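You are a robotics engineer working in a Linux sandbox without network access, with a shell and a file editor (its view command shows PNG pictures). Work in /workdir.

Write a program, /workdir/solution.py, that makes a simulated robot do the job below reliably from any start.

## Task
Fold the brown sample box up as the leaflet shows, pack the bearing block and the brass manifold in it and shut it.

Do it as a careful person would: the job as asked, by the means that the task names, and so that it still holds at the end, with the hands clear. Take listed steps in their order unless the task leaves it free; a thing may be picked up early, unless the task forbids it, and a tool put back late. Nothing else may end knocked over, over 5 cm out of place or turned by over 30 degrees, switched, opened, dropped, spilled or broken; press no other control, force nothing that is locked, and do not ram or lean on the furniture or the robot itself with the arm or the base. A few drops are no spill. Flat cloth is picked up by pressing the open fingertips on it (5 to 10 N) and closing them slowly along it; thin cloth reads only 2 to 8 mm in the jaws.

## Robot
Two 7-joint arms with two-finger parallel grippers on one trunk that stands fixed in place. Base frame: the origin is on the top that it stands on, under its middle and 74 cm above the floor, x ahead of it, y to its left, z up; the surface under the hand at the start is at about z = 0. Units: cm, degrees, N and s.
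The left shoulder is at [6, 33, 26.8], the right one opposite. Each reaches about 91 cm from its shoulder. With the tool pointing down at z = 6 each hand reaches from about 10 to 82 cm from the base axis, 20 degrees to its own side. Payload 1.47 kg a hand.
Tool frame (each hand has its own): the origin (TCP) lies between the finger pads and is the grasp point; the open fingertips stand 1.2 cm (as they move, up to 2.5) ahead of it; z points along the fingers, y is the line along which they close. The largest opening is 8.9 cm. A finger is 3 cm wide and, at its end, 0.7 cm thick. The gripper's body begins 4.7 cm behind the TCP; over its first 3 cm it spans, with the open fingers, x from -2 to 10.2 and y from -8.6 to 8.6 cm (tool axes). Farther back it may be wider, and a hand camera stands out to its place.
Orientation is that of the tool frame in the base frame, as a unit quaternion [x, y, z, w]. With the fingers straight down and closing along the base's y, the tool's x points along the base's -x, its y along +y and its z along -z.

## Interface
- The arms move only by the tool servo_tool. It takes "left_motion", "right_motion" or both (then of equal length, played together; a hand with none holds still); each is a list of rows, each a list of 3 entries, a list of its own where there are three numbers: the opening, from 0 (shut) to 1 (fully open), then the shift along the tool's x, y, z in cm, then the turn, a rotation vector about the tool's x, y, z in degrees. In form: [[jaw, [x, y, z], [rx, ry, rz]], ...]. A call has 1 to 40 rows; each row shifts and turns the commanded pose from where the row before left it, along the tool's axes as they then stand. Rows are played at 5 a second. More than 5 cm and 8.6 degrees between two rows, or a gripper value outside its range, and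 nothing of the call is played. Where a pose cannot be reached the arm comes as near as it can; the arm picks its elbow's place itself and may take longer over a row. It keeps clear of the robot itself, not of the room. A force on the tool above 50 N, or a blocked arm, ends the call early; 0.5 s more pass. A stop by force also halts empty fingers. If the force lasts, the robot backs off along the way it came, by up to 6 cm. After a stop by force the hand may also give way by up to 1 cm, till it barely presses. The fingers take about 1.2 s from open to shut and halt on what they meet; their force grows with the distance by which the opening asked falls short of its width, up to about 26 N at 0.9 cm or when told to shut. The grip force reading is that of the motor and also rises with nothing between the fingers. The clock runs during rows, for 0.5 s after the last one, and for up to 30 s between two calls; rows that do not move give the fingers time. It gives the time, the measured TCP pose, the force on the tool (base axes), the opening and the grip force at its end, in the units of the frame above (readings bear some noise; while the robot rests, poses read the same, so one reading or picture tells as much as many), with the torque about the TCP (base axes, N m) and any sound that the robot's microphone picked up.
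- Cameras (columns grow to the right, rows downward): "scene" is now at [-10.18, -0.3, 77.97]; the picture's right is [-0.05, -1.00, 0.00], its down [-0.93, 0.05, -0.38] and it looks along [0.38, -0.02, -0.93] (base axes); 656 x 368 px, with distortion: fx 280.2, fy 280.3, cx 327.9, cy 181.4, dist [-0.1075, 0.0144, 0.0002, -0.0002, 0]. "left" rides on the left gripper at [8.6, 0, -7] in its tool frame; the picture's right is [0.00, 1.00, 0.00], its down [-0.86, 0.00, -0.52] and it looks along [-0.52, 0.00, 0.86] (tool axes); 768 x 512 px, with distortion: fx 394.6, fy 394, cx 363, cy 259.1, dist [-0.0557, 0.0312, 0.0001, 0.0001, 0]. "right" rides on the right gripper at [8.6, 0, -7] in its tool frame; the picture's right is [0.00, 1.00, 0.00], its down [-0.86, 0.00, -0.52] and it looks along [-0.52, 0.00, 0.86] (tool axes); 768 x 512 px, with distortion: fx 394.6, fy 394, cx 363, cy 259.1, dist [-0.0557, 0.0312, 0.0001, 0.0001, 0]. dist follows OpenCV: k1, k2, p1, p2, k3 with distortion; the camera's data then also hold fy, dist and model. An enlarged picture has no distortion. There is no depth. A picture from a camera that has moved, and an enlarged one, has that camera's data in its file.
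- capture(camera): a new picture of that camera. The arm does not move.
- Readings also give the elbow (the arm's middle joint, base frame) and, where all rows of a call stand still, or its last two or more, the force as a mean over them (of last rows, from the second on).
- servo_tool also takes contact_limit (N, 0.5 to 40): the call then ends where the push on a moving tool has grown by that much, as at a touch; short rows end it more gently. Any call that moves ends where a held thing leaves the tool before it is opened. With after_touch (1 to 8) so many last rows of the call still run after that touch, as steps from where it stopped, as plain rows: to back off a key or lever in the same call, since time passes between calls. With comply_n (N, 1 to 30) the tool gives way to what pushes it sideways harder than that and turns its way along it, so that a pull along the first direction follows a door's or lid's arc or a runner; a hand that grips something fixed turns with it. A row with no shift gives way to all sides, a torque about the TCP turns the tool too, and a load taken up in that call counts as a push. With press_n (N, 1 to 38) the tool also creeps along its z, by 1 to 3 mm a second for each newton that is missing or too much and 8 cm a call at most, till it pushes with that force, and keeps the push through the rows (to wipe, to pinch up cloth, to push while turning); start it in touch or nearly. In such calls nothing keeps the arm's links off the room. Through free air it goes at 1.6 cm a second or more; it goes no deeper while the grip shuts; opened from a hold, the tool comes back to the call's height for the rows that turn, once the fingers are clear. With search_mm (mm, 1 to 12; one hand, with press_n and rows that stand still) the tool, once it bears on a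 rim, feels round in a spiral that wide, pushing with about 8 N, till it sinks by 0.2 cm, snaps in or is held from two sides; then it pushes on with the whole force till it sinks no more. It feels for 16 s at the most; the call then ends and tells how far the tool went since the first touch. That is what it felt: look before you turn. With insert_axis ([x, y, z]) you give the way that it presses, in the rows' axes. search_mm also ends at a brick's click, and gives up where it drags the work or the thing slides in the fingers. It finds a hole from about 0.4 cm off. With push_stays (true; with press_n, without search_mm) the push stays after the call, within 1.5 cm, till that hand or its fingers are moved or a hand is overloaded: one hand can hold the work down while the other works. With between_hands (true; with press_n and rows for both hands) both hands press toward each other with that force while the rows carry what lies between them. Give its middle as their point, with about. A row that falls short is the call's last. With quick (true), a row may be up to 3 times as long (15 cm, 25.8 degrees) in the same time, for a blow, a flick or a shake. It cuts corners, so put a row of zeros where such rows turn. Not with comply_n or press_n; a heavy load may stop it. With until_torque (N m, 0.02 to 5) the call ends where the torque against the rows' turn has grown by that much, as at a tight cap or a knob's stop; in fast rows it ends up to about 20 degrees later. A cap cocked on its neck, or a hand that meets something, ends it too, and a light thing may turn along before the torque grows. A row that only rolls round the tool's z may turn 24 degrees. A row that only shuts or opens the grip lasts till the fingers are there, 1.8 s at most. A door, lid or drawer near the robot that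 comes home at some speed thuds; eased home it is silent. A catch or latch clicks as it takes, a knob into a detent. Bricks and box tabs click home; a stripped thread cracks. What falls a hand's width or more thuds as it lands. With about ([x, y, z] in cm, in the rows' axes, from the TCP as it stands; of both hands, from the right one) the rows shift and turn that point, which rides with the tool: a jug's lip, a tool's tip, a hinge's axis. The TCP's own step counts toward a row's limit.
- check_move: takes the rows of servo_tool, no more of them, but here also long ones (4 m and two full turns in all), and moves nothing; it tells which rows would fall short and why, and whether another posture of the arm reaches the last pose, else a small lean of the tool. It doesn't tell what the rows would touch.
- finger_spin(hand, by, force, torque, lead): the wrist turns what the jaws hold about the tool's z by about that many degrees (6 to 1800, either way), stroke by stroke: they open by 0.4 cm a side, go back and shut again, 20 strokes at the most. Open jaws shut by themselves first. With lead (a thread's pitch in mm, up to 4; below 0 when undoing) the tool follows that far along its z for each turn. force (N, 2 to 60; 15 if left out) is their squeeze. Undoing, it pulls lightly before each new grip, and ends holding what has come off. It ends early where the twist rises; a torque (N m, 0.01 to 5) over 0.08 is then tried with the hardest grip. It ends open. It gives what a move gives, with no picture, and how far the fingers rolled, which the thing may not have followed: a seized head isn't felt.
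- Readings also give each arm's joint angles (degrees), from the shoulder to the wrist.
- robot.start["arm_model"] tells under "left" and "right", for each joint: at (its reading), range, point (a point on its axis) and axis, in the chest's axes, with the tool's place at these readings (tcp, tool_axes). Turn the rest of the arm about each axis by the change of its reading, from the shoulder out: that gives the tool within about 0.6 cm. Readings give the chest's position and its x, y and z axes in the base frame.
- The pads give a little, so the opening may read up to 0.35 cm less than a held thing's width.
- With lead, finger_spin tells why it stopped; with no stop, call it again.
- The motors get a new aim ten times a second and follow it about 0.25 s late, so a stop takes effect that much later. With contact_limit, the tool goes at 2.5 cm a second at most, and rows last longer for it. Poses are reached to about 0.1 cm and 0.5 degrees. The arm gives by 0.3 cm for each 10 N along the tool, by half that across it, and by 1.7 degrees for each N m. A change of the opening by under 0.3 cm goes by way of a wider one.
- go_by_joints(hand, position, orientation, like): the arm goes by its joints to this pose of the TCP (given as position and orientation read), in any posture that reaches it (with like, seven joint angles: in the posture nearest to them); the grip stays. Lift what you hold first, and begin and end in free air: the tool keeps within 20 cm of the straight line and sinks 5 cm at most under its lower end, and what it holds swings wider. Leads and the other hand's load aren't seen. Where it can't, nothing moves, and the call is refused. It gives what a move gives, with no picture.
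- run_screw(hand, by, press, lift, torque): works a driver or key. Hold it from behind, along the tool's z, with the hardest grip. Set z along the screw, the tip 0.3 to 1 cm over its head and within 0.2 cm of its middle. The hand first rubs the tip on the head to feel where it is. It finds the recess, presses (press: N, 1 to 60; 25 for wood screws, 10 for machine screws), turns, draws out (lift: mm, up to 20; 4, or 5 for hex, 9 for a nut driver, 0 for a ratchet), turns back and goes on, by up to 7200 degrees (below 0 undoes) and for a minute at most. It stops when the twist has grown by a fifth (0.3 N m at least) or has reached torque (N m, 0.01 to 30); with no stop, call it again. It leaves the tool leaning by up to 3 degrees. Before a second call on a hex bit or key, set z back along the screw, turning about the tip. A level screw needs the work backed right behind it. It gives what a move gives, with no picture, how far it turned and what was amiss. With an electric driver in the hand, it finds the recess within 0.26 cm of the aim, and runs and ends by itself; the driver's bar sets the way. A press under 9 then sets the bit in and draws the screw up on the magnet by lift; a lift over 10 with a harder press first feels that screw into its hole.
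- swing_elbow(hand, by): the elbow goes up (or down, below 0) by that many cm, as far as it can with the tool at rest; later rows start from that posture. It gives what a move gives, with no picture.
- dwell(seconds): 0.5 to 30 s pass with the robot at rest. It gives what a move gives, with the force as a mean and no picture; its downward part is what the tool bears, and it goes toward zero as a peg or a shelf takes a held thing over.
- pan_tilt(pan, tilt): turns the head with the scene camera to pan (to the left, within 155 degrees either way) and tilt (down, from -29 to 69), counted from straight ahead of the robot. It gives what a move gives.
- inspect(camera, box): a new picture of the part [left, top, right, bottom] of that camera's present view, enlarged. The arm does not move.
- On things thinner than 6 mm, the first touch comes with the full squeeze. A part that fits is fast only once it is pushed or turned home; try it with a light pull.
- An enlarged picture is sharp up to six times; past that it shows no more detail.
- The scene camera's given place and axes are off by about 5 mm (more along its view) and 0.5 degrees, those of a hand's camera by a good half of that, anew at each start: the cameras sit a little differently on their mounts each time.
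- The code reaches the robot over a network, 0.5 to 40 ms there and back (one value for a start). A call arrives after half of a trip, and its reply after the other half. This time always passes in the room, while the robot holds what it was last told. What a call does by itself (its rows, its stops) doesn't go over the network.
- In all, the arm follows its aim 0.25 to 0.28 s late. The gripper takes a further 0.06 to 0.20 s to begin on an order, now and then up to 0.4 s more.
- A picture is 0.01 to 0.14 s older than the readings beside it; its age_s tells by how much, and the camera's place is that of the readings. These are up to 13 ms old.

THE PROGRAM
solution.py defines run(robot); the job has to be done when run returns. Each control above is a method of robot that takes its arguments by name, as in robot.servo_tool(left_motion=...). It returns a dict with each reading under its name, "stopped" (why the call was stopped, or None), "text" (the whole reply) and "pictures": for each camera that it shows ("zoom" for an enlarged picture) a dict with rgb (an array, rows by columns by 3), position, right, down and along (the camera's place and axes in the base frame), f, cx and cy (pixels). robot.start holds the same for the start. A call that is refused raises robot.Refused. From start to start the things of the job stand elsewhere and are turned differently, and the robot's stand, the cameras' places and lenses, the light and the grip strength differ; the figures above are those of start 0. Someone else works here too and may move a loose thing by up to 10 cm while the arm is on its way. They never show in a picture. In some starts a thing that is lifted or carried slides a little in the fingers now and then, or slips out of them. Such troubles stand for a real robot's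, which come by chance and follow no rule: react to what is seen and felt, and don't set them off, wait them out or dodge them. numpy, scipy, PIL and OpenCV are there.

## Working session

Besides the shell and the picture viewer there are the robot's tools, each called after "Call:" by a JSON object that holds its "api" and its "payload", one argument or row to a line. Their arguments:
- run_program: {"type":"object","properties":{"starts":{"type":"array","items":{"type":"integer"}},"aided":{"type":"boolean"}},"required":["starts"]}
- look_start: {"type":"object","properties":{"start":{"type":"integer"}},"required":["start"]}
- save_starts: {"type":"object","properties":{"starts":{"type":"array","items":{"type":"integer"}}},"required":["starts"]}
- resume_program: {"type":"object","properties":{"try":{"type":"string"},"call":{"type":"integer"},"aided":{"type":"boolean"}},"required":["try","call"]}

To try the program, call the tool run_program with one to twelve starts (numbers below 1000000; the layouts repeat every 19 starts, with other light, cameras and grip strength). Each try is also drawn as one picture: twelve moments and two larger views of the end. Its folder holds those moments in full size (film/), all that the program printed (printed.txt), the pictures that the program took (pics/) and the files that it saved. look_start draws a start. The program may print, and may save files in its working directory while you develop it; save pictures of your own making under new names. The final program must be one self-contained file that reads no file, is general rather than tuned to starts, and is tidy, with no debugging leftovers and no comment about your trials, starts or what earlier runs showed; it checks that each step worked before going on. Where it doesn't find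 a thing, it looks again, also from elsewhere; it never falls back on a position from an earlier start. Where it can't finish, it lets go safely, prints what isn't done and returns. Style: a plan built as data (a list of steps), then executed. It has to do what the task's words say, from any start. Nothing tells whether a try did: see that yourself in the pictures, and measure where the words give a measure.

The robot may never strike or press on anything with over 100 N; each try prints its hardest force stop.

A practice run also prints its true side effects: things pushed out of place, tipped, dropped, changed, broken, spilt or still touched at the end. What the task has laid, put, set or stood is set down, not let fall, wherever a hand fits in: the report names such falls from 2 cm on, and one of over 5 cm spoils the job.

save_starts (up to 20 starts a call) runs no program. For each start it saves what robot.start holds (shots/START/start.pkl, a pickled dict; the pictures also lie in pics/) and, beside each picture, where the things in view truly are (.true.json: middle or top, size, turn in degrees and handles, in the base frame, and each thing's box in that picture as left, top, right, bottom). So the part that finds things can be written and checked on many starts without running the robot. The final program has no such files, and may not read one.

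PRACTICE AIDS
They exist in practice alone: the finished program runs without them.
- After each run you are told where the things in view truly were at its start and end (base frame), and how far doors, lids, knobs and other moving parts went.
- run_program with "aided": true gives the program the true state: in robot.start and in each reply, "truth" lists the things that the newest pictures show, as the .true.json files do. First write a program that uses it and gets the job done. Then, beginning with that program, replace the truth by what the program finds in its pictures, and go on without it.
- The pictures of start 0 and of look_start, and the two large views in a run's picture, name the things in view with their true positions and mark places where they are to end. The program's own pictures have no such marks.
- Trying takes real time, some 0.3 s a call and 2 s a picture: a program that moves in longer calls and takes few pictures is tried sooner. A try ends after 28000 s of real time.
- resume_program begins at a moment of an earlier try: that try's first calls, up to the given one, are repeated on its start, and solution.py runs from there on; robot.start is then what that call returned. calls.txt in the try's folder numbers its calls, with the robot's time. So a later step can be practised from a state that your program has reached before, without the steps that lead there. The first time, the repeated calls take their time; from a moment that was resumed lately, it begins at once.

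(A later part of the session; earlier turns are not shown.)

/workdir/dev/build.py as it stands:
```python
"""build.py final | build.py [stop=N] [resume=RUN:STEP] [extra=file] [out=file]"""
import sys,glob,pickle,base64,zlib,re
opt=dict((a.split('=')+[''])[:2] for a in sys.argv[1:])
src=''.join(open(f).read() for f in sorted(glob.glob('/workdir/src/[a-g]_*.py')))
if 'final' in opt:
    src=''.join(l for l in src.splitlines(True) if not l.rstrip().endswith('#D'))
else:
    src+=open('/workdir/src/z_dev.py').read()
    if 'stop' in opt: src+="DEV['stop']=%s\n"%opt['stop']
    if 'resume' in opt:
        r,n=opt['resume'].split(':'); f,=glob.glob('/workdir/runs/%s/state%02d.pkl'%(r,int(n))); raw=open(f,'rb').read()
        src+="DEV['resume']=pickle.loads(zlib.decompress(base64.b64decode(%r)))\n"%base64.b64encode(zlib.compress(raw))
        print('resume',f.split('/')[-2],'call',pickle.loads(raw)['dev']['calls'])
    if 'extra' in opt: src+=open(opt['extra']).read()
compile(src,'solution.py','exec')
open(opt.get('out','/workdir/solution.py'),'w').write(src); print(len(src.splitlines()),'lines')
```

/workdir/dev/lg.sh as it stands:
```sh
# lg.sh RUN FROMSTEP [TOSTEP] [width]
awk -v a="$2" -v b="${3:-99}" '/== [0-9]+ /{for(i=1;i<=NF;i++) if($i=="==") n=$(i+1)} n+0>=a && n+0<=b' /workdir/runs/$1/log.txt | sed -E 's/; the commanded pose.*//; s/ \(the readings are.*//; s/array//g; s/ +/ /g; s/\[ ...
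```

```bash
cd /workdir; ls; python dev/build.py; wc -l solution.py src/*.py; ls runs 2>/dev/null | tail -5; nproc
```

```text
dev
pics
runs
shots
solution.py
src
start0
v
1742 lines
  1742 solution.py
   177 src/a_geom.py
   283 src/b_vision.py
   230 src/c_arm.py
   140 src/d_table.py
   249 src/e_moves.py
   417 src/f_fold.py
   181 src/g_job.py
    21 src/x1.py
    65 src/z_dev.py
  3505 total
065_start6
066_start0
066_start1
066_start13
066_start6
2
```

Call:
{"api": "run_program", "payload": {
  "starts": [20,25,29,24],
  "aided": true
}}

```text
start 20: the program ran to its end; ended at 705 s after 425 calls; force stops 1, the hardest at 50 N; side effects: none; picture: runs/067_start20/film.png
truly, at the start (base frame, cm): brown sample box middle [-0.3, -16.4, 0.2], turned -9.0 degrees; bearing block middle [50.4, -42.5, 0.9], turned -180.0 degrees; brown sample box inside top [-0.3, -16.2, 0.3], turned -9.0 degrees; brass manifold middle [28.7, 32.1, 0.9], turned -148.0 degrees; leaflet middle [33.0, -0.2, 13.3], turned -94.0 degrees; stapler arm middle [34.5, -35.9, 4.1], turned to -0.0 degrees (shut 0.0, open 9.0); stapler middle [34.5, -36.0, 1.6], turned 77.0 degrees; brown sample box right lid wing middle [13.1, 3.5, 0.2], turned to 0.0 degrees (shut 90.0, open 0.0); brown sample box right back ear middle [12.5, -7.4, 0.2], turned to 0.0 degrees (shut 90.0, open 0.0)
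truly, at the end (base frame, cm): brown sample box middle [27.2, -2.2, 0.2], turned 0.0 degrees; bearing block middle [50.4, -42.5, 0.9], turned -180.0 degrees; brown sample box inside top [27.2, -2.0, 0.3], turned 0.0 degrees; brass manifold middle [30.0, 40.1, 0.9], turned 167.0 degrees; brown sample box inner wall middle [27.1, -11.8, 6.7], turned to 70.8 degrees (shut 90.0, open 0.0); brown sample box wall top middle [27.1, -13.9, 4.8], turned to 22.0 degrees (shut 90.0, open 0.0); brown sample box right front ear middle [33.1, -10.2, 3.1], turned to 86.7 degrees (shut 90.0, open 0.0); brown sample box front wall middle [27.1, -12.1, 2.3], turned to 51.7 degrees (shut 90.0, open 0.0); brown sample box left back ear middle [21.3, 5.9, 3.1], turned to 85.8 degrees (shut 90.0, open 0.0); brown sample box right back ear middle [33.2, 5.8, 3.1], turned to 85.7 degrees (shut 90.0, open 0.0); brown sample box back wall middle [27.2, 8.7, 0.2], turned to 0.0 degrees (shut 90.0, open 0.0); brown sample box left side middle [18.3, -2.2, 2.9], turned to 86.2 degrees (shut 90.0, open 0.0); brown sample box right side middle [36.0, -2.3, 2.9], turned to 85.3 degrees (shut 90.0, open 0.0); brown sample box lid middle [27.3, 19.1, 0.2], turned to -0.0 degrees (shut 90.0, open 0.0); brown sample box left lid wing middle [17.0, 19.5, 0.2], turned to 0.2 degrees (shut 90.0, open 0.0); brown sample box right lid wing middle [37.6, 19.4, 0.2], turned to 0.3 degrees (shut 90.0, open 0.0)
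truly, parts that move: stapler arm turns from 0 (shut) to 9 (open) degrees: -0 at the start, -0 to -0 on the way, -0 at the end; brown sample box right lid wing turns from 90 (shut) to 0 (open) degrees: 0 at the start, 0 to 0.4 on the way, 0.3 at the end; brown sample box right back ear turns from 90 (shut) to 0 (open) degrees: 0 at the start, -19.9 to 147.7 on the way, 85.7 at the end; brown sample box lid flap turns from 90 (shut) to 0 (open) degrees: 0 at the start, 0 to 0.1 on the way, 0.1 at the end; brown sample box lid turns from 90 (shut) to 0 (open) degrees: 0 at the start, -0.6 to 0.2 on the way, -0 at the end; brown sample box back wall turns from 90 (shut) to 0 (open) degrees: -0 at the start, -0.3 to 3.2 on the way, 0 at the end; brown sample box left lid wing turns from 90 (shut) to 0 (open) degrees: 0 at the start, 0 to 0.3 on the way, 0.2 at the end; brown sample box right side turns from 90 (shut) to 0 (open) degrees: -0 at the start, -0.1 to 143.5 on the way, 85.3 at the end

start 25: the program ran to its end; ended at 44 s after 34 calls; force stops 0; side effects: none; picture: runs/067_start25/film.png
truly, at the start (base frame, cm): brown sample box middle [24.7, 29.7, 0.2], turned -36.0 degrees; bearing block middle [36.7, -20.9, 0.9], turned 55.0 degrees; brown sample box inside top [24.8, 29.8, 0.3], turned -36.0 degrees; brass manifold middle [58.8, 42.0, 0.9], turned -41.0 degrees; leaflet middle [46.1, 9.1, 13.3], turned -133.0 degrees; brown sample box right lid wing middle [45.7, 41.3, 0.2], turned to 0.0 degrees (shut 90.0, open 0.0); brown sample box lid middle [37.1, 47.0, 0.2], turned to 0.0 degrees (shut 90.0, open 0.0); brown sample box right front ear middle [27.8, 14.3, 0.2], turned to -0.0 degrees (shut 90.0, open 0.0);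 brown sample box lid flap middle [42.9, 55.1, 0.2], turned to 0.0 degrees (shut 90.0, open 0.0); brown sample box right side middle [34.0, 23.0, 0.2], turned to -0.0 degrees (shut 90.0, open 0.0); brown sample box right back ear middle [40.3, 31.8, 0.2], turned to 0.0 degrees (shut 90.0, open 0.0); brown sample box back wall middle [31.1, 38.6, 0.2], turned to -0.0 degrees (shut 90.0, open 0.0); brown sample box left lid wing middle [28.9, 53.3, 0.2], turned to 0.0 degrees (shut 90.0, open 0.0); stapler arm middle [20.3, -14.4, 4.1], turned to -0.0 degrees (shut 0.0, open 9.0); stapler middle [20.2, -14.5, 1.6], turned 32.0 degrees; brown sample box front wall middle [18.4, 20.8, 0.2], turned to -0.0 degrees (shut 90.0, open 0.0)
truly, at the end (base frame, cm): brown sample box middle [24.7, 29.7, 0.2], turned -36.0 degrees; bearing block middle [36.7, -20.9, 0.9], turned 55.0 degrees; brown sample box inside top [24.8, 29.8, 0.3], turned -36.0 degrees; brass manifold middle [58.8, 42.0, 0.9], turned -41.0 degrees; stapler arm middle [20.3, -14.4, 4.1], turned to -0.0 degrees (shut 0.0, open 9.0); stapler middle [20.2, -14.5, 1.6], turned 32.0 degrees; leaflet middle [46.1, 9.1, 13.3], turned -133.0 degrees; brown sample box right front ear middle [27.8, 14.3, 0.2], turned to -0.0 degrees (shut 90.0, open 0.0); brown sample box lid flap middle [42.9, 55.1, 0.2], turned to 0.0 degrees (shut 90.0, open 0.0); brown sample box lid middle [37.1, 47.0, 0.2], turned to 0.0 degrees (shut 90.0, open 0.0); brown sample box left lid wing middle [28.9, 53.3, 0.2], turned to 0.0 degrees (shut 90.0, open 0.0); brown sample box right lid wing middle [45.7, 41.3, 0.2], turned to 0.0 degrees (shut 90.0, open 0.0); brown sample box inner wall middle [14.8, 15.8, 0.2], turned to -0.0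 degrees (shut 90.0, open 0.0); brown sample box back wall middle [31.1, 38.6, 0.2], turned to -0.0 degrees (shut 90.0, open 0.0)
truly, parts that move: brown sample box right lid wing turns from 90 (shut) to 0 (open) degrees: 0 at the start, 0 to 0 on the way, 0 at the end; brown sample box lid turns from 90 (shut) to 0 (open) degrees: 0 at the start, 0 to 0 on the way, 0 at the end; brown sample box right front ear turns from 90 (shut) to 0 (open) degrees: -0 at the start, -0 to -0 on the way, -0 at the end; brown sample box lid flap turns from 90 (shut) to 0 (open) degrees: 0 at the start, 0 to 0 on the way, 0 at the end; brown sample box right side turns from 90 (shut) to 0 (open) degrees: -0 at the start, -0 to -0 on the way, -0 at the end; brown sample box right back ear turns from 90 (shut) to 0 (open) degrees: 0 at the start, 0 to 0 on the way, 0 at the end; brown sample box back wall turns from 90 (shut) to 0 (open) degrees: -0 at the start, -0 to -0 on the way, -0 at the end; brown sample box left lid wing turns from 90 (shut) to 0 (open) degrees: 0 at the start, 0 to 0 on the way, 0 at the end

start 29: the program ran to its end; ended at 619 s after 339 calls; force stops 0; side effects: none; picture: runs/067_start29/film.png
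truly, at the start (base frame, cm): brown sample box middle [15.3, -13.6, 0.2], turned 2.0 degrees; brown sample box inside top [15.3, -13.4, 0.3], turned 2.0 degrees; brass manifold middle [30.4, 34.0, 0.9], turned 74.0 degrees; leaflet middle [41.2, 0.6, 13.3], turned -95.0 degrees; stapler arm middle [39.5, -30.9, 4.1], turned to -0.0 degrees (shut 0.0, open 9.0); stapler middle [39.5, -31.0, 1.6], turned 77.0 degrees; brown sample box right lid wing middle [24.7, 8.5, 0.2], turned to 0.0 degrees (shut 90.0, open 0.0); brown sample box right front ear middle [27.1, -23.9, 0.2], turned to -0.0 degrees (shut 90.0, open 0.0); brown sample box right back ear middle [26.2, -2.4, 0.2], turned to 0.0 degrees (shut 90.0, open 0.0); brown sample box right side middle [26.7, -13.1, 0.2], turned to -0.0 degrees (shut 90.0, open 0.0); brown sample box lid middle [14.4, 7.7, 0.2], turned to 0.0 degrees (shut 90.0, open 0.0); brown sample box lid flap middle [14.0, 17.6, 0.2], turned to 0.0 degrees (shut 90.0, open 0.0); brown sample box front wall middle [15.7, -24.5, 0.2], turned to -0.0 degrees (shut 90.0, open 0.0); brown sample box wall top middle [15.9, -27.6, 0.2], turned to -0.0 degrees (shut 90.0, open 0.0); brown sample box inner wall middle [16.0, -30.6, 0.2], turned to -0.0 degrees (shut 90.0, open 0.0); brown sample box back wall middle [14.8, -2.7, 0.2], turned to -0.0 degrees (shut 90.0, open 0.0)
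truly, at the end (base frame, cm): brown sample box middle [27.3, -2.4, 0.2], turned -2.0 degrees; brown sample box inside top [27.3, -2.3, 0.3], turned -2.0 degrees; brass manifold middle [30.0, 42.0, 0.9], turned 74.0 degrees; brown sample box inner wall middle [27.0, -12.0, 6.7], turned to 70.6 degrees (shut 90.0, open 0.0); brown sample box wall top middle [27.0, -14.1, 4.8], turned to 22.1 degrees (shut 90.0, open 0.0); brown sample box right front ear middle [33.0, -10.6, 3.2], turned to 86.4 degrees (shut 90.0, open 0.0); brown sample box front wall middle [27.0, -12.3, 2.3], turned to 51.8 degrees (shut 90.0, open 0.0); brown sample box left back ear middle [21.6, 5.8, 3.1], turned to 84.9 degrees (shut 90.0, open 0.0); brown sample box right back ear middle [33.5, 5.4, 3.2], turned to 85.8 degrees (shut 90.0, open 0.0); brown sample box back wall middle [27.6, 8.5, 0.2], turned to 0.0 degrees (shut 90.0, open 0.0); brown sample box left side middle [18.5, -2.2, 2.9], turned to 86.1 degrees (shut 90.0, open 0.0); brown sample box right side middle [36.2, -2.7, 2.9], turned to 84.9 degrees (shut 90.0, open 0.0); brown sample box lid middle [27.9, 18.9, 0.2], turned to -0.0 degrees (shut 90.0, open 0.0); brown sample box left lid wing middle [17.6, 19.5, 0.2], turned to 0.1 degrees (shut 90.0, open 0.0); brown sample box right lid wing middle [38.3, 18.9, 0.2], turned to 0.1 degrees (shut 90.0, open 0.0); brown sample box lid flap middle [28.2, 28.8, 0.2], turned to 0.1 degrees (shut 90.0, open 0.0)
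truly, parts that move: stapler arm turns from 0 (shut) to 9 (open) degrees: -0 at the start, -0 to -0 on the way, -0 at the end; brown sample box right lid wing turns from 90 (shut) to 0 (open) degrees: 0 at the start, 0 to 0.2 on the way, 0.1 at the end; brown sample box right front ear turns from 90 (shut) to 0 (open) degrees: -0 at the start, -17.9 to 148.4 on the way, 86.4 at the end; brown sample box right back ear turns from 90 (shut) to 0 (open) degrees: 0 at the start, -17.9 to 147.9 on the way, 85.8 at the end; brown sample box right side turns from 90 (shut) to 0 (open) degrees: -0 at the start, -0 to 142.7 on the way, 84.9 at the end; brown sample box lid turns from 90 (shut) to 0 (open) degrees: 0 at the start, -0.5 to 0.2 on the way, -0 at the end; brown sample box lid flap turns from 90 (shut) to 0 (open) degrees: 0 at the start, 0 to 0.1 on the way, 0.1 at the end; brown sample box front wall turns from 90 (shut) to 0 (open) degrees: -0 at the start, -0.1 to 91.1 on the way, 51.8 at the end

start 24: the program ran to its end; ended at 610 s after 341 calls; force stops 2, the hardest at 50 N; side effects: none; picture: runs/067_start24/film.png
truly, at the start (base frame, cm): brown sample box middle [15.6, 13.8, 0.2], turned -7.0 degrees; bearing block middle [28.4, -6.1, 0.9], turned -58.0 degrees; brown sample box inside top [15.6, 13.9, 0.3], turned -7.0 degrees; brass manifold middle [22.0, 54.8, 0.9], turned 104.0 degrees; leaflet middle [48.5, 16.0, 13.3], turned -100.0 degrees; brown sample box right side middle [26.9, 12.4, 0.2], turned to -0.0 degrees (shut 90.0, open 0.0); brown sample box right front ear middle [25.6, 1.7, 0.2], turned to -0.0 degrees (shut 90.0, open 0.0); stapler arm middle [39.5, -15.9, 4.1], turned to -0.0 degrees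 (shut 0.0, open 9.0); brown sample box right back ear middle [28.2, 23.0, 0.2], turned to 0.0 degrees (shut 90.0, open 0.0); stapler middle [39.5, -16.0, 1.6], turned 77.0 degrees; brown sample box front wall middle [14.2, 2.9, 0.2], turned to -0.0 degrees (shut 90.0, open 0.0); brown sample box wall top middle [13.8, -0.1, 0.2], turned to -0.0 degrees (shut 90.0, open 0.0); brown sample box inner wall middle [13.5, -3.1, 0.2], turned to -0.0 degrees (shut 90.0, open 0.0); brown sample box back wall middle [17.0, 24.6, 0.2], turned to -0.0 degrees (shut 90.0, open 0.0); brown sample box right lid wing middle [28.5, 34.0, 0.2], turned to 0.0 degrees (shut 90.0, open 0.0)
truly, at the end (base frame, cm): brown sample box middle [27.1, -2.8, 0.2], turned -1.0 degrees; bearing block middle [28.0, -34.0, 0.9], turned -58.0 degrees; brown sample box inside top [27.1, -2.7, 0.3], turned -1.0 degrees; brass manifold middle [22.0, 54.8, 0.9], turned 104.0 degrees; brown sample box inner wall middle [26.9, -12.0, 6.3], turned to 71.7 degrees (shut 90.0, open 0.0); brown sample box wall top middle [26.9, -14.4, 4.8], turned to 30.8 degrees (shut 90.0, open 0.0); brown sample box right front ear middle [32.9, -11.0, 3.1], turned to 85.4 degrees (shut 90.0, open 0.0); brown sample box front wall middle [26.9, -12.7, 2.3], turned to 51.8 degrees (shut 90.0, open 0.0); brown sample box right back ear middle [33.2, 5.1, 3.1], turned to 85.2 degrees (shut 90.0, open 0.0); brown sample box left back ear middle [21.3, 5.3, 3.1], turned to 85.5 degrees (shut 90.0, open 0.0); brown sample box back wall middle [27.3, 8.1, 0.2], turned to -0.0 degrees (shut 90.0, open 0.0); brown sample box left side middle [18.2, -2.7, 2.9], turned to 86.3 degrees (shut 90.0, open 0.0); brown sample box right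 side middle [36.0, -3.0, 2.9], turned to 85.0 degrees (shut 90.0, open 0.0); brown sample box lid middle [27.4, 18.5, 0.2], turned to -0.0 degrees (shut 90.0, open 0.0); brown sample box right lid wing middle [37.8, 18.6, 0.2], turned to 0.1 degrees (shut 90.0, open 0.0); brown sample box left lid wing middle [17.1, 19.0, 0.2], turned to 0.1 degrees (shut 90.0, open 0.0)
truly, parts that move: brown sample box right side turns from 90 (shut) to 0 (open) degrees: -0 at the start, -0 to 143 on the way, 85 at the end; brown sample box right front ear turns from 90 (shut) to 0 (open) degrees: -0 at the start, -18.7 to 146.4 on the way, 85.4 at the end; stapler arm turns from 0 (shut) to 9 (open) degrees: -0 at the start, -0 to -0 on the way, -0 at the end; brown sample box right back ear turns from 90 (shut) to 0 (open) degrees: 0 at the start, -18.6 to 146.8 on the way, 85.2 at the end; brown sample box front wall turns from 90 (shut) to 0 (open) degrees: -0 at the start, -0.1 to 90.6 on the way, 51.8 at the end; brown sample box wall top turns from 90 (shut) to 0 (open) degrees: -0 at the start, -0.1 to 59 on the way, 30.8 at the end; brown sample box inner wall turns from 90 (shut) to 0 (open) degrees: -0 at the start, -0 to 122.2 on the way, 71.7 at the end; brown sample box back wall turns from 90 (shut) to 0 (open) degrees: -0 at the start, -0 to 1.4 on the way, -0 at the end
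```

```bash
cd /workdir; for r in 067_start20 067_start25 067_start29 067_start24; do echo "#### $r"; cat runs/$r/printed.txt | tail -5; sh dev/lg.sh $r 0 | grep -E "==|TROUBLE|PRINT" | tail -12; done
```

```text
#### 067_start20
 330 == 6 fold in the far back ear call 236 real 544
 349 == 7 fold in the far front ear call 242 real 569
 387 == 8 straighten the far side wall call 261 real 614
 396 == 9 fold in the near front ear call 267 real 627
 467 == 10 fold in the near back ear call 307 real 716
 509 == 11 straighten the near side wall call 327 real 762
 520 == 12 fold up the front wall call 334 real 775
 578 == 13 roll the inner wall over the ears call 362 real 839
 606 == 14 click the tabs home call 369 real 870
 658 TROUBLE the tabs have not clicked home
 698 TROUBLE the inner wall is wedged
 705 PRINT Not done: click the tabs home; fold the back wall; fold the far wing; fold the near wing; fold the f
#### 067_start25
 0 == 0 look over the table call 0 real 0
 21 == 1 move the leaflet away call 19 real 29
 33 TROUBLE the leaflet is not where it was
 44 TROUBLE the leaflet is not where it was
 44 PRINT Not done: move the leaflet away; clear the work area; lay the blank out; fold up the near side wall;
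#### 067_start29
 289 == 6 fold in the far back ear call 179 real 435
 311 == 7 fold in the far front ear call 188 real 468
 348 == 8 straighten the far side wall call 206 real 524
 357 == 9 fold in the near front ear call 212 real 540
 381 == 10 fold in the near back ear call 220 real 572
 427 == 11 straighten the near side wall call 243 real 624
 437 == 12 fold up the front wall call 249 real 639
 494 == 13 roll the inner wall over the ears call 278 real 710
 521 == 14 click the tabs home call 284 real 740
 572 TROUBLE the tabs have not clicked home
 612 TROUBLE the inner wall is wedged
 619 PRINT Not done: click the tabs home; fold the back wall; fold the far wing; fold the near wing; fold the f
#### 067_start24
 288 == 6 fold in the far back ear call 184 real 452
 307 == 7 fold in the far front ear call 190 real 483
 346 == 8 straighten the far side wall call 209 real 541
 354 == 9 fold in the near front ear call 215 real 556
 379 == 10 fold in the near back ear call 223 real 588
 423 == 11 straighten the near side wall call 245 real 641
 433 == 12 fold up the front wall call 251 real 655
 489 == 13 roll the inner wall over the ears call 278 real 723
 520 == 14 click the tabs home call 287 real 758
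 548 TROUBLE stopped in row 5 (left hand): F passed its limit at 50 N
 604 TROUBLE stopped in row 2 (left hand): F passed its limit at 50 N
 610 PRINT Not done: click the tabs home; fold the back wall; fold the far wing; fold the near wing; fold the f
```

```bash
cd /workdir; cat src/f_fold.py
```

```text
# ---------------------------------------------------------------- folding

Station = namedtuple('Station', 'x y room')     # where the box lies for a step, and the room it needs before the leaflet
NEAR_SIDE, FAR_SIDE, FRONT = (Station(27, -2.5, room) for room in (14.5, 17.2, 13.1))
LID = Station(26, -16, 15.9)

Hold = namedtuple('Hold', 'side y lean')        # which hand holds the box down, where, and leaning how far to the lid
RIGHT_HOLD, LEFT_HOLD, LID_HOLD = Hold(-1, -5, -18), Hold(1, 5.5, 28), Hold(-1, 19, -15)
HOLDING_FORCE = 30

# Card springs back, so each panel is bent past its angle and kept there for some seconds.
Crease = namedtuple('Crease', 'station hold hinge out length camera aside lap bend seconds rest least')
CREASES = {
    'near wall': Crease(NEAR_SIDE, RIGHT_HOLD, (-8.65, -0.5), 180, 5.25, -90, -2, 1.6, 144.5, 6, 86, 78),
    'far wall': Crease(FAR_SIDE, RIGHT_HOLD, (8.65, -0.5), 0, 5.25, 90, 2, 1.6, 144.5, 6, 86, 78),
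    'far wing': Crease(LID, LID_HOLD, (8.2, 23.5), 0, 4.45, 90, 0, 1.3, 153, 6, 92, 86),
    'near wing': Crease(LID, LID_HOLD, (-8.2, 23.5), 180, 4.45, -90, 0, 1.3, 153, 6, 92, 86),
    'flap': Crease(LID, LID_HOLD, (0, 28.9), 90, 4.5, -90, 0, 1.3, 95, 1, 52, 38)}
WALL = 5.55                                     # from the hinge at a front or back wall's foot to that at its top


def forward(angle):
    """In the box's plane of y and z, the direction of a front panel that is raised by this angle."""
    return np.array([-cosd(angle), sind(angle)])


def backward(angle):
    return np.array([cosd(angle), sind(angle)])


def on_lid(back, lid, along):
    """The y and z of a point on the outside of the lid."""
    slope = back + lid
    return (8.15, CARD / 2) + WALL * backward(back) + along * backward(slope) + CARD / 2 * backward(slope - 90)


class Folder:
    """Folds and shuts the box. Mostly one hand holds it down while the other works, and looks from its own end."""

    def __init__(self, rig, table, mover):
        self.rig, self.table, self.mover, self.box = rig, table, mover, table.box
        self.hold = None
        self.unsure = ()
        self.locked = False

    def hand(self, side):
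        return self.rig.left if side > 0 else self.rig.right

    def angle(self, hinge):
        return self.box.angles.get(hinge, 0)

    def look(self, expected=()):
        """Has the free hands wait beside the box and look at it. The hinges being worked on may be at any angle."""
        box = self.box
        box.angles.update(expected)
        hands = [hand for hand in self.rig.hands if not self.hold or self.hold.side != hand.side]
        for hand in sorted(hands, key=lambda hand: -hand.side * hand.aim.p[1]):
            hand.travel(box.place.tool((0, 4 + 26 * hand.side, 25), down(90 * hand.side), opening=0), 22)
        views = self.table.views(*(hand.name for hand in hands))
        crease = self.angle('bottom') + self.angle('back')
        if 10 < crease < 60 and not self.hold:
            guess_angles(box, views, [{'bottom': crease, 'back': 0}, {'bottom': 0, 'back': crease}])
        springy = [name for name in (('bottom', 'back') if self.locked else ('far wall', 'near wall', 'front')) if self.angle(name) > 5]
        for _ in range(2):
            for hinge in self.unsure:
                guess_angles(box, views, [{hinge: angle} for angle in range(0, 111, 10)])
            found = self.table.follow(box, views, sorted({*springy, *self.unsure}))
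        if not found:
            raise Trouble('lost sight of the box')

    def get_ready(self, station, hold, *hinges):
        """Has the box lie at the station and be held as told, for work on these hinges. Returns the working hand."""
        box, self.unsure = self.box, hinges
        place = self.table.place_of(station) if station else box.place
        slack = (2, 8) if self.angle('bottom') + self.angle('back') > 10 else (1, 3.5)
        if hold != self.hold or not box.place.near(place, *slack):
            self.release()
        if not self.hold:
            self.look()
            if station and not box.place.near(place, *slack):
                self.mover.drag_box(place)
                self.look()
        if hold:
            self.hold_down(hold)
            return self.hand(-hold.side)
        return self.rig.right

    def hold_down(self, hold):
        hand, spot = self.hand(hold.side), np.array([0, hold.y, CARD + FINGER_END * abs(sind(hold.lean))])
        if self.hold:
            hand.bear_down(HOLDING_FORCE)
            return
        hinge, lid_up = np.array([0, 8.15, CARD / 2]), max(0, self.angle('back'))
        arc = [self.box.place.tool(hinge + turn(X, angle) @ (spot - hinge), down(0, hold.lean, 90), opening=0)
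               for angle in np.linspace(lid_up, 0, 1 + int(lid_up / 3))]
        hand.move(raised(backed(arc[0], 10), 22))
        if hand is self.rig.right:
            hand.centre_elbow()
        hand.move(backed(arc[0], 6), backed(arc[0], 2), backed(arc[0], 0.7), *arc, rest=3)
        self.hold = hold
        self.box.angles.update(bottom=self.angle('bottom') + lid_up, back=0)
        hand.bear_down(HOLDING_FORCE)
        show(hand, 'holds', self.box.place)  #D
        self.look()
        if np.linalg.norm(self.box.place.local(hand.at(TIP)) - spot) > 1.2:
            raise Trouble('the box is not held where it should be')

    def release(self):
        if self.hold:
            hand, self.hold = self.hand(self.hold.side), None
            hand.move(backed(hand.pose, 0.4), step=0.5)
            hand.move(backed(hand.aim, 10))

    def lift_edge(self, hand, hinge, length, camera, angle):
        """Presses a finger's pad on a flat panel's edge and takes that up by friction, so that it stays off the table."""
        R = down(camera, 6)

        def pad_at(out, z):
            return hinge.tool((out, 0, z), R, pad_end(R, X, 4), 4)

        def push():
            return hand.force @ hinge.axes[:, 0]

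        hand.move(pad_at(length + 0.8, 12), pad_at(length + 0.8, 3))
        low = 0.04
        for newtons in (13, 14, 15, 16, 16, 16):
            hand.move(pad_at(length + 0.8, 0.6), *(pad_at(length + gap, low) for gap in (0.7, 0.1, -0.45)), rest=3)
            show(hand, 'touch %.2f' % low, hinge)  #D
            height = hand.at(pad_end(R, X, 4))[2]
            if height > 0.17:
                low = max(-0.25, low - height + 0.08)
                continue
            pressed = length - 0.45 - min(0.8, 0.062 * (newtons - push()))
            hand.move(pad_at(pressed, low), rest=2)
            hand.move(*(pad_at(pressed - (length - 0.7) * (1 - cosd(a)), low + (length - 0.28) * sind(a))
                        for a in between(0, angle, 11)), rest=3)
            show(hand, 'lifted', hinge)  #D
            held = push() > 2
            hand.move(pad_at(length + 0.9, (length - 0.28) * sind(angle)))
            if held:
                hand.move(pad_at(length + 0.9, 12))
                return
        raise Trouble('the edge did not come up')

    def bend(self, hand, hinge, crease, start):
        """Pushes a raised panel over with the pad of the outer finger, and lets it come back slowly."""
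        length, radius = crease.length, crease.length - crease.lap

        def pad_at(out, z, lean=6):
            R = down(crease.camera, lean)
            return hinge.tool((out, 0, z), R, pad_end(R, X, 4), 4)

        def by_edge(a, gap=0.0):
            return pad_at(length * cosd(a) + gap, CARD / 2 + length * sind(a) - crease.lap)

        def by_face(a):
            out, z = radius * backward(a) + CARD / 2 * backward(a - 90)
            return pad_at(out, z + CARD / 2, 6 + max(0, a - 130) / 2)

        def reached():
            out, _, z = hinge.local(hand.at(pad_end(down(crease.camera), X, 4)))
            return azimuth((out, z - CARD / 2))

        start = np.clip(start - 12, 22, 80)
        hand.move(raised(by_edge(start, 1.2), 14), by_edge(start, 1.2))
        aim = crease.bend + 2
        hand.move(*map(by_edge, np.arange(start, 90, 6)), *map(by_face, np.linspace(90, aim, 9)), rest=3)
        for _ in range(4):
            if reached() > crease.bend - 1.5:
                break
            aim += min(8, 1.3 * (crease.bend - 0.5 - reached()))
            hand.move(by_face(aim), rest=3)
        show(hand, 'bent %.1f' % reached(), hinge)  #D
        self.rig.call('dwell', seconds=crease.seconds)
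        hand.move(*map(by_face, between(aim, crease.rest - 17, 8)), rest=1)
        hand.move(raised(hand.aim, 12))

    def fold(self, name):
        """Folds up a side wall, a wing of the lid or its flap."""
        crease = CREASES[name]
        hand = self.get_ready(crease.station, crease.hold, name)
        if self.angle(name) < 14:
            self.lift_edge(hand, self.box.place.moved(*crease.hinge, crease.out), crease.length, crease.camera, 50)
            self.look({name: 19})
            if self.angle(name) < 5:
                raise Trouble(f'the {name} still lies flat')
            self.get_ready(crease.station, crease.hold, name)
        self.bend(hand, self.box.place.moved(*crease.hinge, crease.out).moved(0, crease.aside), crease, self.angle(name))
        self.look({name: crease.rest})
        if self.angle(name) < crease.least:
            raise Trouble(f'the {name} stands at only {self.angle(name):.0f} degrees')

    def fold_ear(self, side, end):
        """Sweeps an ear inward with the shut fingers, low down so that its wall is not pushed over."""
        name = f'{side} {end} ear'
        s, e = (1 if side == 'far' else -1), (1 if end == 'back' else -1)
        camera, lean = (75, 19) if side == 'far' else (15, 10)
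        hand = self.get_ready(FAR_SIDE if side == 'far' else FRONT, RIGHT_HOLD if end == 'back' else LEFT_HOLD, name)

        def behind(a, z, gap=0.0):
            R = down(e * camera, np.interp(a, (40, 90, 140), (lean, 0, -8)), 90 - 90 * s)
            along, push = np.array([-s * sind(a), e * cosd(a), 0]), np.array([-s * cosd(a), -e * sind(a), 0])
            fingers = np.abs(push @ R[:, :2]) @ (1.5, np.interp(a, (40, 90, 140), (0.75, 1.2, 0.8)))
            return self.box.place.tool((8.8 * s, 7.85 * e, z) + 4 * along - (fingers + CARD / 2 + gap) * push, R, opening=0)

        hand.move(behind(-20, 12, 0.7), behind(-20, 4, 0.7), behind(-20, 0.9, 0.7))
        hand.move(*(behind(a, np.interp(a, (40, 90), (0.9, 1.6))) for a in np.linspace(-20, 150, 28)), rest=2)
        show(hand, 'ear', self.box.place)  #D
        self.rig.call('dwell', seconds=5)
        hand.move(*(behind(a, 1.6) for a in between(150, 95, 5)), behind(95, 1.6, 1), behind(95, 12, 1))
        self.look({name: 88})
        if self.angle(name) < 60:
            raise Trouble(f'the {name} still stands out')

    def straighten(self, side, hold):
        """Nudges a side wall upright again after its ears are in."""
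        name, s = f'{side} wall', 1 if side == 'far' else -1
        hand = self.get_ready(FAR_SIDE if side == 'far' else FRONT, hold, name)

        def beside(x, z):
            return self.box.place.tool((s * (x + 1.2), 4 * hand.side, z), down(90 * hand.side), opening=0)

        hand.move(beside(11.5, 12), beside(11.5, 2.2), beside(10.2, 2.2), beside(8.7, 2.2), rest=4)
        hand.move(beside(10.5, 2.2), beside(10.5, 12))
        self.look({name: 86})
        if self.angle(name) < 82:
            raise Trouble(f'the {name} leans out at {self.angle(name):.0f} degrees')

    def raise_front(self):
        """Takes up the end of the inner wall, and by that the front wall."""
        hand, reach, lap = self.get_ready(FRONT, LEFT_HOLD, 'front'), 10.7, 1.2
        if self.angle('front') < 10:
            self.lift_edge(hand, self.box.place.moved(0, -14.05, -90), 5.55, 90, 45)
            self.look({'strip': 5, 'inner': 8})
            self.get_ready(FRONT, LEFT_HOLD, 'front')
        hinge, R = self.box.place.moved(0, -8.15, -90), down(90, 10)

        def by_edge(a, gap=0.0):
            return hinge.tool((reach * cosd(a) + gap, 0, max(0.1, 0.1 + reach * sind(a) - lap)), R, pad_end(R, X, 4), 4)

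        start = np.clip(self.angle('front'), 5, 60)
        hand.move(raised(by_edge(start, 1.8), 15), raised(by_edge(start, 1.8), 5), by_edge(start, 1.6), by_edge(start), rest=2)
        hand.move(*(by_edge(a, -0.15) for a in between(start, 102, 24)), rest=2)
        show(hand, 'front', hinge)  #D
        self.rig.call('dwell', seconds=4)
        hand.move(*(by_edge(a, 0.5) for a in between(102, 40, 6)), raised(by_edge(40, 0.5), 15))
        self.look({'front': 46, 'strip': 9, 'inner': 10})
        if self.angle('front') < 32:
            raise Trouble('the front wall did not stay up')

    def curl_inner_wall(self):
        """Pushes the inner wall over the ears and down into the box, which leaves it hooked."""
        hand, R = self.get_ready(FRONT, LEFT_HOLD, 'front', 'inner'), down(0, 5, -90)

        def tip_at(y, z):
            return self.box.place.tool((0, y, z), R, opening=0)

        def behind(front, inner, along):
            strip = front + np.clip(inner - front - 25, (inner - front) / 2, 95)
            y, z = (-8.15, CARD / 2) + WALL * forward(front) + 0.7 * forward(strip) + along * forward(inner) + CARD / 2 * forward(inner - 90)
            return tip_at(y + FINGER_END * np.clip((inner - 180) / 15, -1, 1), z)

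        keys = [(50, 68, 4.4), (68, 95, 4.4), (74, 120, 4.4), (77, 140, 4.3), (80, 160, 4.1), (84, 180, 4.0),
                (88, 200, 4.0), (89, 220, 4.2), (89, 243, 4.3)]
        if self.angle('strip') + self.angle('inner') < 70:
            hand.move(tip_at(-18, 13), tip_at(-17, 8), *(behind(*key) for key in through(keys, 7)), rest=2)
            show(hand, 'curled', self.box.place)  #D
            self.rig.call('dwell', seconds=5)
            hand.move(behind(89, 225, 4.3), behind(89, 210, 4.3), behind(88, 195, 4.5), tip_at(-2, 8), tip_at(-5, 13))
            self.look({'front': 52, 'strip': 57, 'inner': 30})
        if self.angle('strip') + self.angle('inner') < 65:
            self.box.angles['strip'] = self.box.angles['inner'] = (self.angle('strip') + self.angle('inner')) / 2
            raise Trouble('the inner wall did not stay hooked')

    def lock_inner_wall(self):
        """Pinches the inner wall against the front wall and presses its tabs into their slots."""
        hand, box = self.get_ready(FRONT, LEFT_HOLD, 'front', 'inner'), self.box

        def jaws(y, z, opening, lean=0, squeeze=0.0):
            R = down(0, lean, -90)
            return box.place.tool((0, y, z), R, pad_end(R, -Y, opening), opening - squeeze)

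        if self.angle('front') < 75:
            self.rig.heard = ''
            hand.move(jaws(-13.5, 13, 8.6, 7), jaws(-13.5, 4, 8.6, 7))
            hand.move(*(jaws(-8.3 - 5.6 * cosd(a), z, opening, 7) for a, z, opening in np.linspace((45, 4, 8.6), (89, 4.7, 7), 9)), rest=2)
            hand.move(jaws(-8.35, 4.7, 6, 7), jaws(-8.35, 4.7, 5.5, 7, 0.7), rest=3)
            for z, opening, lean in ((3.7, 5.45, 6), (2.7, 5.2, 5), (1.8, 4.6, 4), (1, 3.8, 3), (0.45, 2.8, 2), (0.45, 2, 0), (1, 1.4, 0)):
                hand.move(jaws(-8.35, z, opening, lean, 0.5), step=0.3, rest=2)
                show(hand, 'roll', box.place)  #D
                if hand.width > opening + 1.8:
                    raise Trouble('the inner wall is wedged')
        else:
            hand.move(jaws(-9.2, 13, 4), jaws(-9.2, 1.6, 4))
        hand.move(jaws(-8.35, 1.6, 1, 0, 1), step=0.3, rest=4)
        if hand.width > 1.4:
            raise Trouble('the inner wall does not lie against the front wall')
        hand.shift(-0.8 * Z, step=0.25, rest=2)
        show(hand, 'pinch', box.place)  #D
        hand.shift(0.4 * Z, step=0.25)
        hand.grip(3)
        hand.move(raised(hand.aim, 10.5))
        hand.grip(0)
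        for x in (0, 3, -3):
            above, touch, pressed = (box.place.tool((x, -7.7, z), down(0), opening=0) for z in (8, 6.2, 5.1))
            hand.move(above, touch)
            hand.move(pressed, step=0.15, rest=8)
            show(hand, 'press', box.place)  #D
            hand.move(above, step=1)
            if self.rig.heard.count('click') >= 2:
                break
        self.look({'front': 89.5, 'strip': 86, 'inner': 93})
        if self.angle('front') < 82 or self.rig.heard.count('click') < 2:
            raise Trouble('the tabs have not clicked home')
        self.locked = True
        self.box.angles.update({name: 90 for name, angle in self.box.angles.items() if angle > 60})

    def tip_tray(self, angles, seconds=0.0):
        """Pinches the far wall and turns the tray about the back wall's foot through these angles."""
        hand = self.rig.right

        def pinch(angle, opening=None):
            tilt = turn(X, -angle)
            return self.box.place.tool((0, 8.15, CARD / 2) + tilt @ (8.65, -6.65, 1.85), tilt @ down(90, 37, -90), opening=opening)

        start = self.angle('bottom')
        self.mover.make_room_for(hand)
        hand.move(self.box.place.tool((6, -14, 24), down(0), opening=3), backed(pinch(start), 12), backed(pinch(start), 6))
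        hand.move(pinch(start), step=2)
        hand.grip(0)
        show(hand, 'tray', self.box.place)  #D
        if not 0.1 < hand.width < 1:
            raise Trouble('the side wall is not in the fingers')
        for angle in angles:
            hand.move(*map(pinch, between(start, angle, int(abs(angle - start) / 5.5) + 1)), rest=1 + int(5 * seconds), carrying=True)
            start, seconds = angle, 0
        hand.grip(3)
        hand.move(backed(hand.aim, 10), self.box.place.tool((6, -6, 24), down(0)))

    def fold_back(self):
        """Creases the back wall by standing the tray on it. The box may then rest on its lid as well as on its bottom."""
        self.get_ready(LID, None, 'bottom')
        self.tip_tray((88, 38), seconds=2)
        self.look({'bottom': 33, 'back': 0})
        if self.angle('bottom') + self.angle('back') < 20:
            raise Trouble('the back wall has not kept its crease')

    def set_upright(self):
        """Lays the box on its bottom again."""
        self.get_ready(None, None, 'bottom', 'back')
        if self.angle('bottom') > 5:
            self.tip_tray((0,))
            self.look({'back': self.angle('back') + self.angle('bottom'), 'bottom': 0})
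        if self.angle('bottom') > 5:
            raise Trouble('the box does not lie on its bottom')
        self.box.angles['bottom'] = 0

    def shut(self):
        """The left hand swings the lid over and steadies it; the right stops the box, tucks the flap in and presses."""
        self.get_ready(None, None, 'back', 'lid')
        rig, left, right = self.rig, self.rig.left, self.rig.right

        def tip_at(yz, lean, side):
            R = down(0, lean, 90)
            return self.box.place.tool((1, *yz), R, TIP + side * FINGER_END * Y * np.sign(R[1, 1]), 0)

        def swinging(back, lid, along, lap, lean):
            return tip_at(on_lid(back, lid, along) - (0, lap), lean, -1)

        def spread(yz, lean, opening):
            R = down(0, lean, 90)
            return self.box.place.tool((1, *yz), R, pad_end(R, -Y, opening), opening)

        def cupping(gap):
            point = on_lid(90, 90 - gap, 7.95)
            span = (8.35, 4.3) - point
            return spread(point, -azimuth(span), min(OPEN, np.linalg.norm(span)))

        def tucking(flap, lap):
            return tip_at(on_lid(88, 68, 15.1) + 4.5 * backward(156 + flap) + (0.2, -lap - 0.15), -20, 1)

        if not self.is_shut():
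            right.move(tip_at((-12, 14), -50, 1), tip_at((-10, 3.8), -50, 1), tip_at((-8.35, 3.8), -50, 1))
            keys = [(min(30, self.angle('back')), 0, 15.2, 1, 24), (50, 6, 15.2, 1.6, 30), (62, 11, 15.2, 2.2, 35), (72, 16, 11.5, 0, 35),
                    (85, 25, 8, 0, 30), (90, 38, 6.3, 0, 25), (90, 52, 6.6, 0, 25), (90, 65, 7, 0, 22)]
            end = on_lid(*keys[0][:3])
            left.move(tip_at(end + (4, 9), 24, -1), tip_at(end + (2, -1), 24, -1), swinging(*keys[0]))
            left.move(*(swinging(*key) for key in through(keys[:-1], 6)), rest=1)
            rig.play({left: [swinging(*key) for key in through(keys[-2:], 6)], right: [tip_at((-10.5, 3.8), -50, 1)]}, rest=1)
            for hand in rig.hands: show(hand, 'swung', self.box.place)  #D
            point = on_lid(*keys[-1][:3])
            left.move(*(spread(point, 20, opening) for opening in between(0, OPEN, 15)), rest=3)
            left.move(spread(point, 30, OPEN), cupping(24), step=1, swivel=4)
            right.move(tip_at((-13, 4.8), -45, 1), tip_at((-12.5, 9), -25, 1), tucking(35, 1.2))
            self.table.views('right', 'left')  #D
            right.move(*(tucking(*key) for key in through([(35, 1.2), (104, 0.7)], 12)), rest=2)
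            for hand in rig.hands: show(hand, 'tucked', self.box.place)  #D
            self.table.views('right', 'left')  #D
            rig.play({left: [cupping(gap) for gap in between(24, 12, 8)], right: [tip_at((-6.4, 6.8), -25, 1)]}, rest=2)
            for hand in rig.hands: show(hand, 'lowered', self.box.place)  #D
            right.move(tip_at((-9, 7), -25, 1), step=0.6)
            self.table.views('right', 'left')  #D
            right.move(tip_at((-9, 11), -25, 1), tip_at((-5.5, 11), -20, -1), tip_at((-5.5, 9), -20, -1))
            right.move(tip_at((-5.5, 5.7), -20, -1), step=0.4, rest=6)
            for hand in rig.hands: show(hand, 'pressed', self.box.place)  #D
            left.shift(self.box.place.axes @ Y, step=0.5)
            left.shift(self.box.place.axes @ (0, 8, 14))
            right.shift(2 * Z, step=0.5)
            self.look({'back': 88, 'lid': 92, 'flap': 88})
        if not self.is_shut():
            raise Trouble('the lid has not stayed shut')
        self.box.angles.update(back=88, lid=92)

    def is_shut(self):
        return self.angle('back') > 80 and self.angle('back') + self.angle('lid') > 172
```

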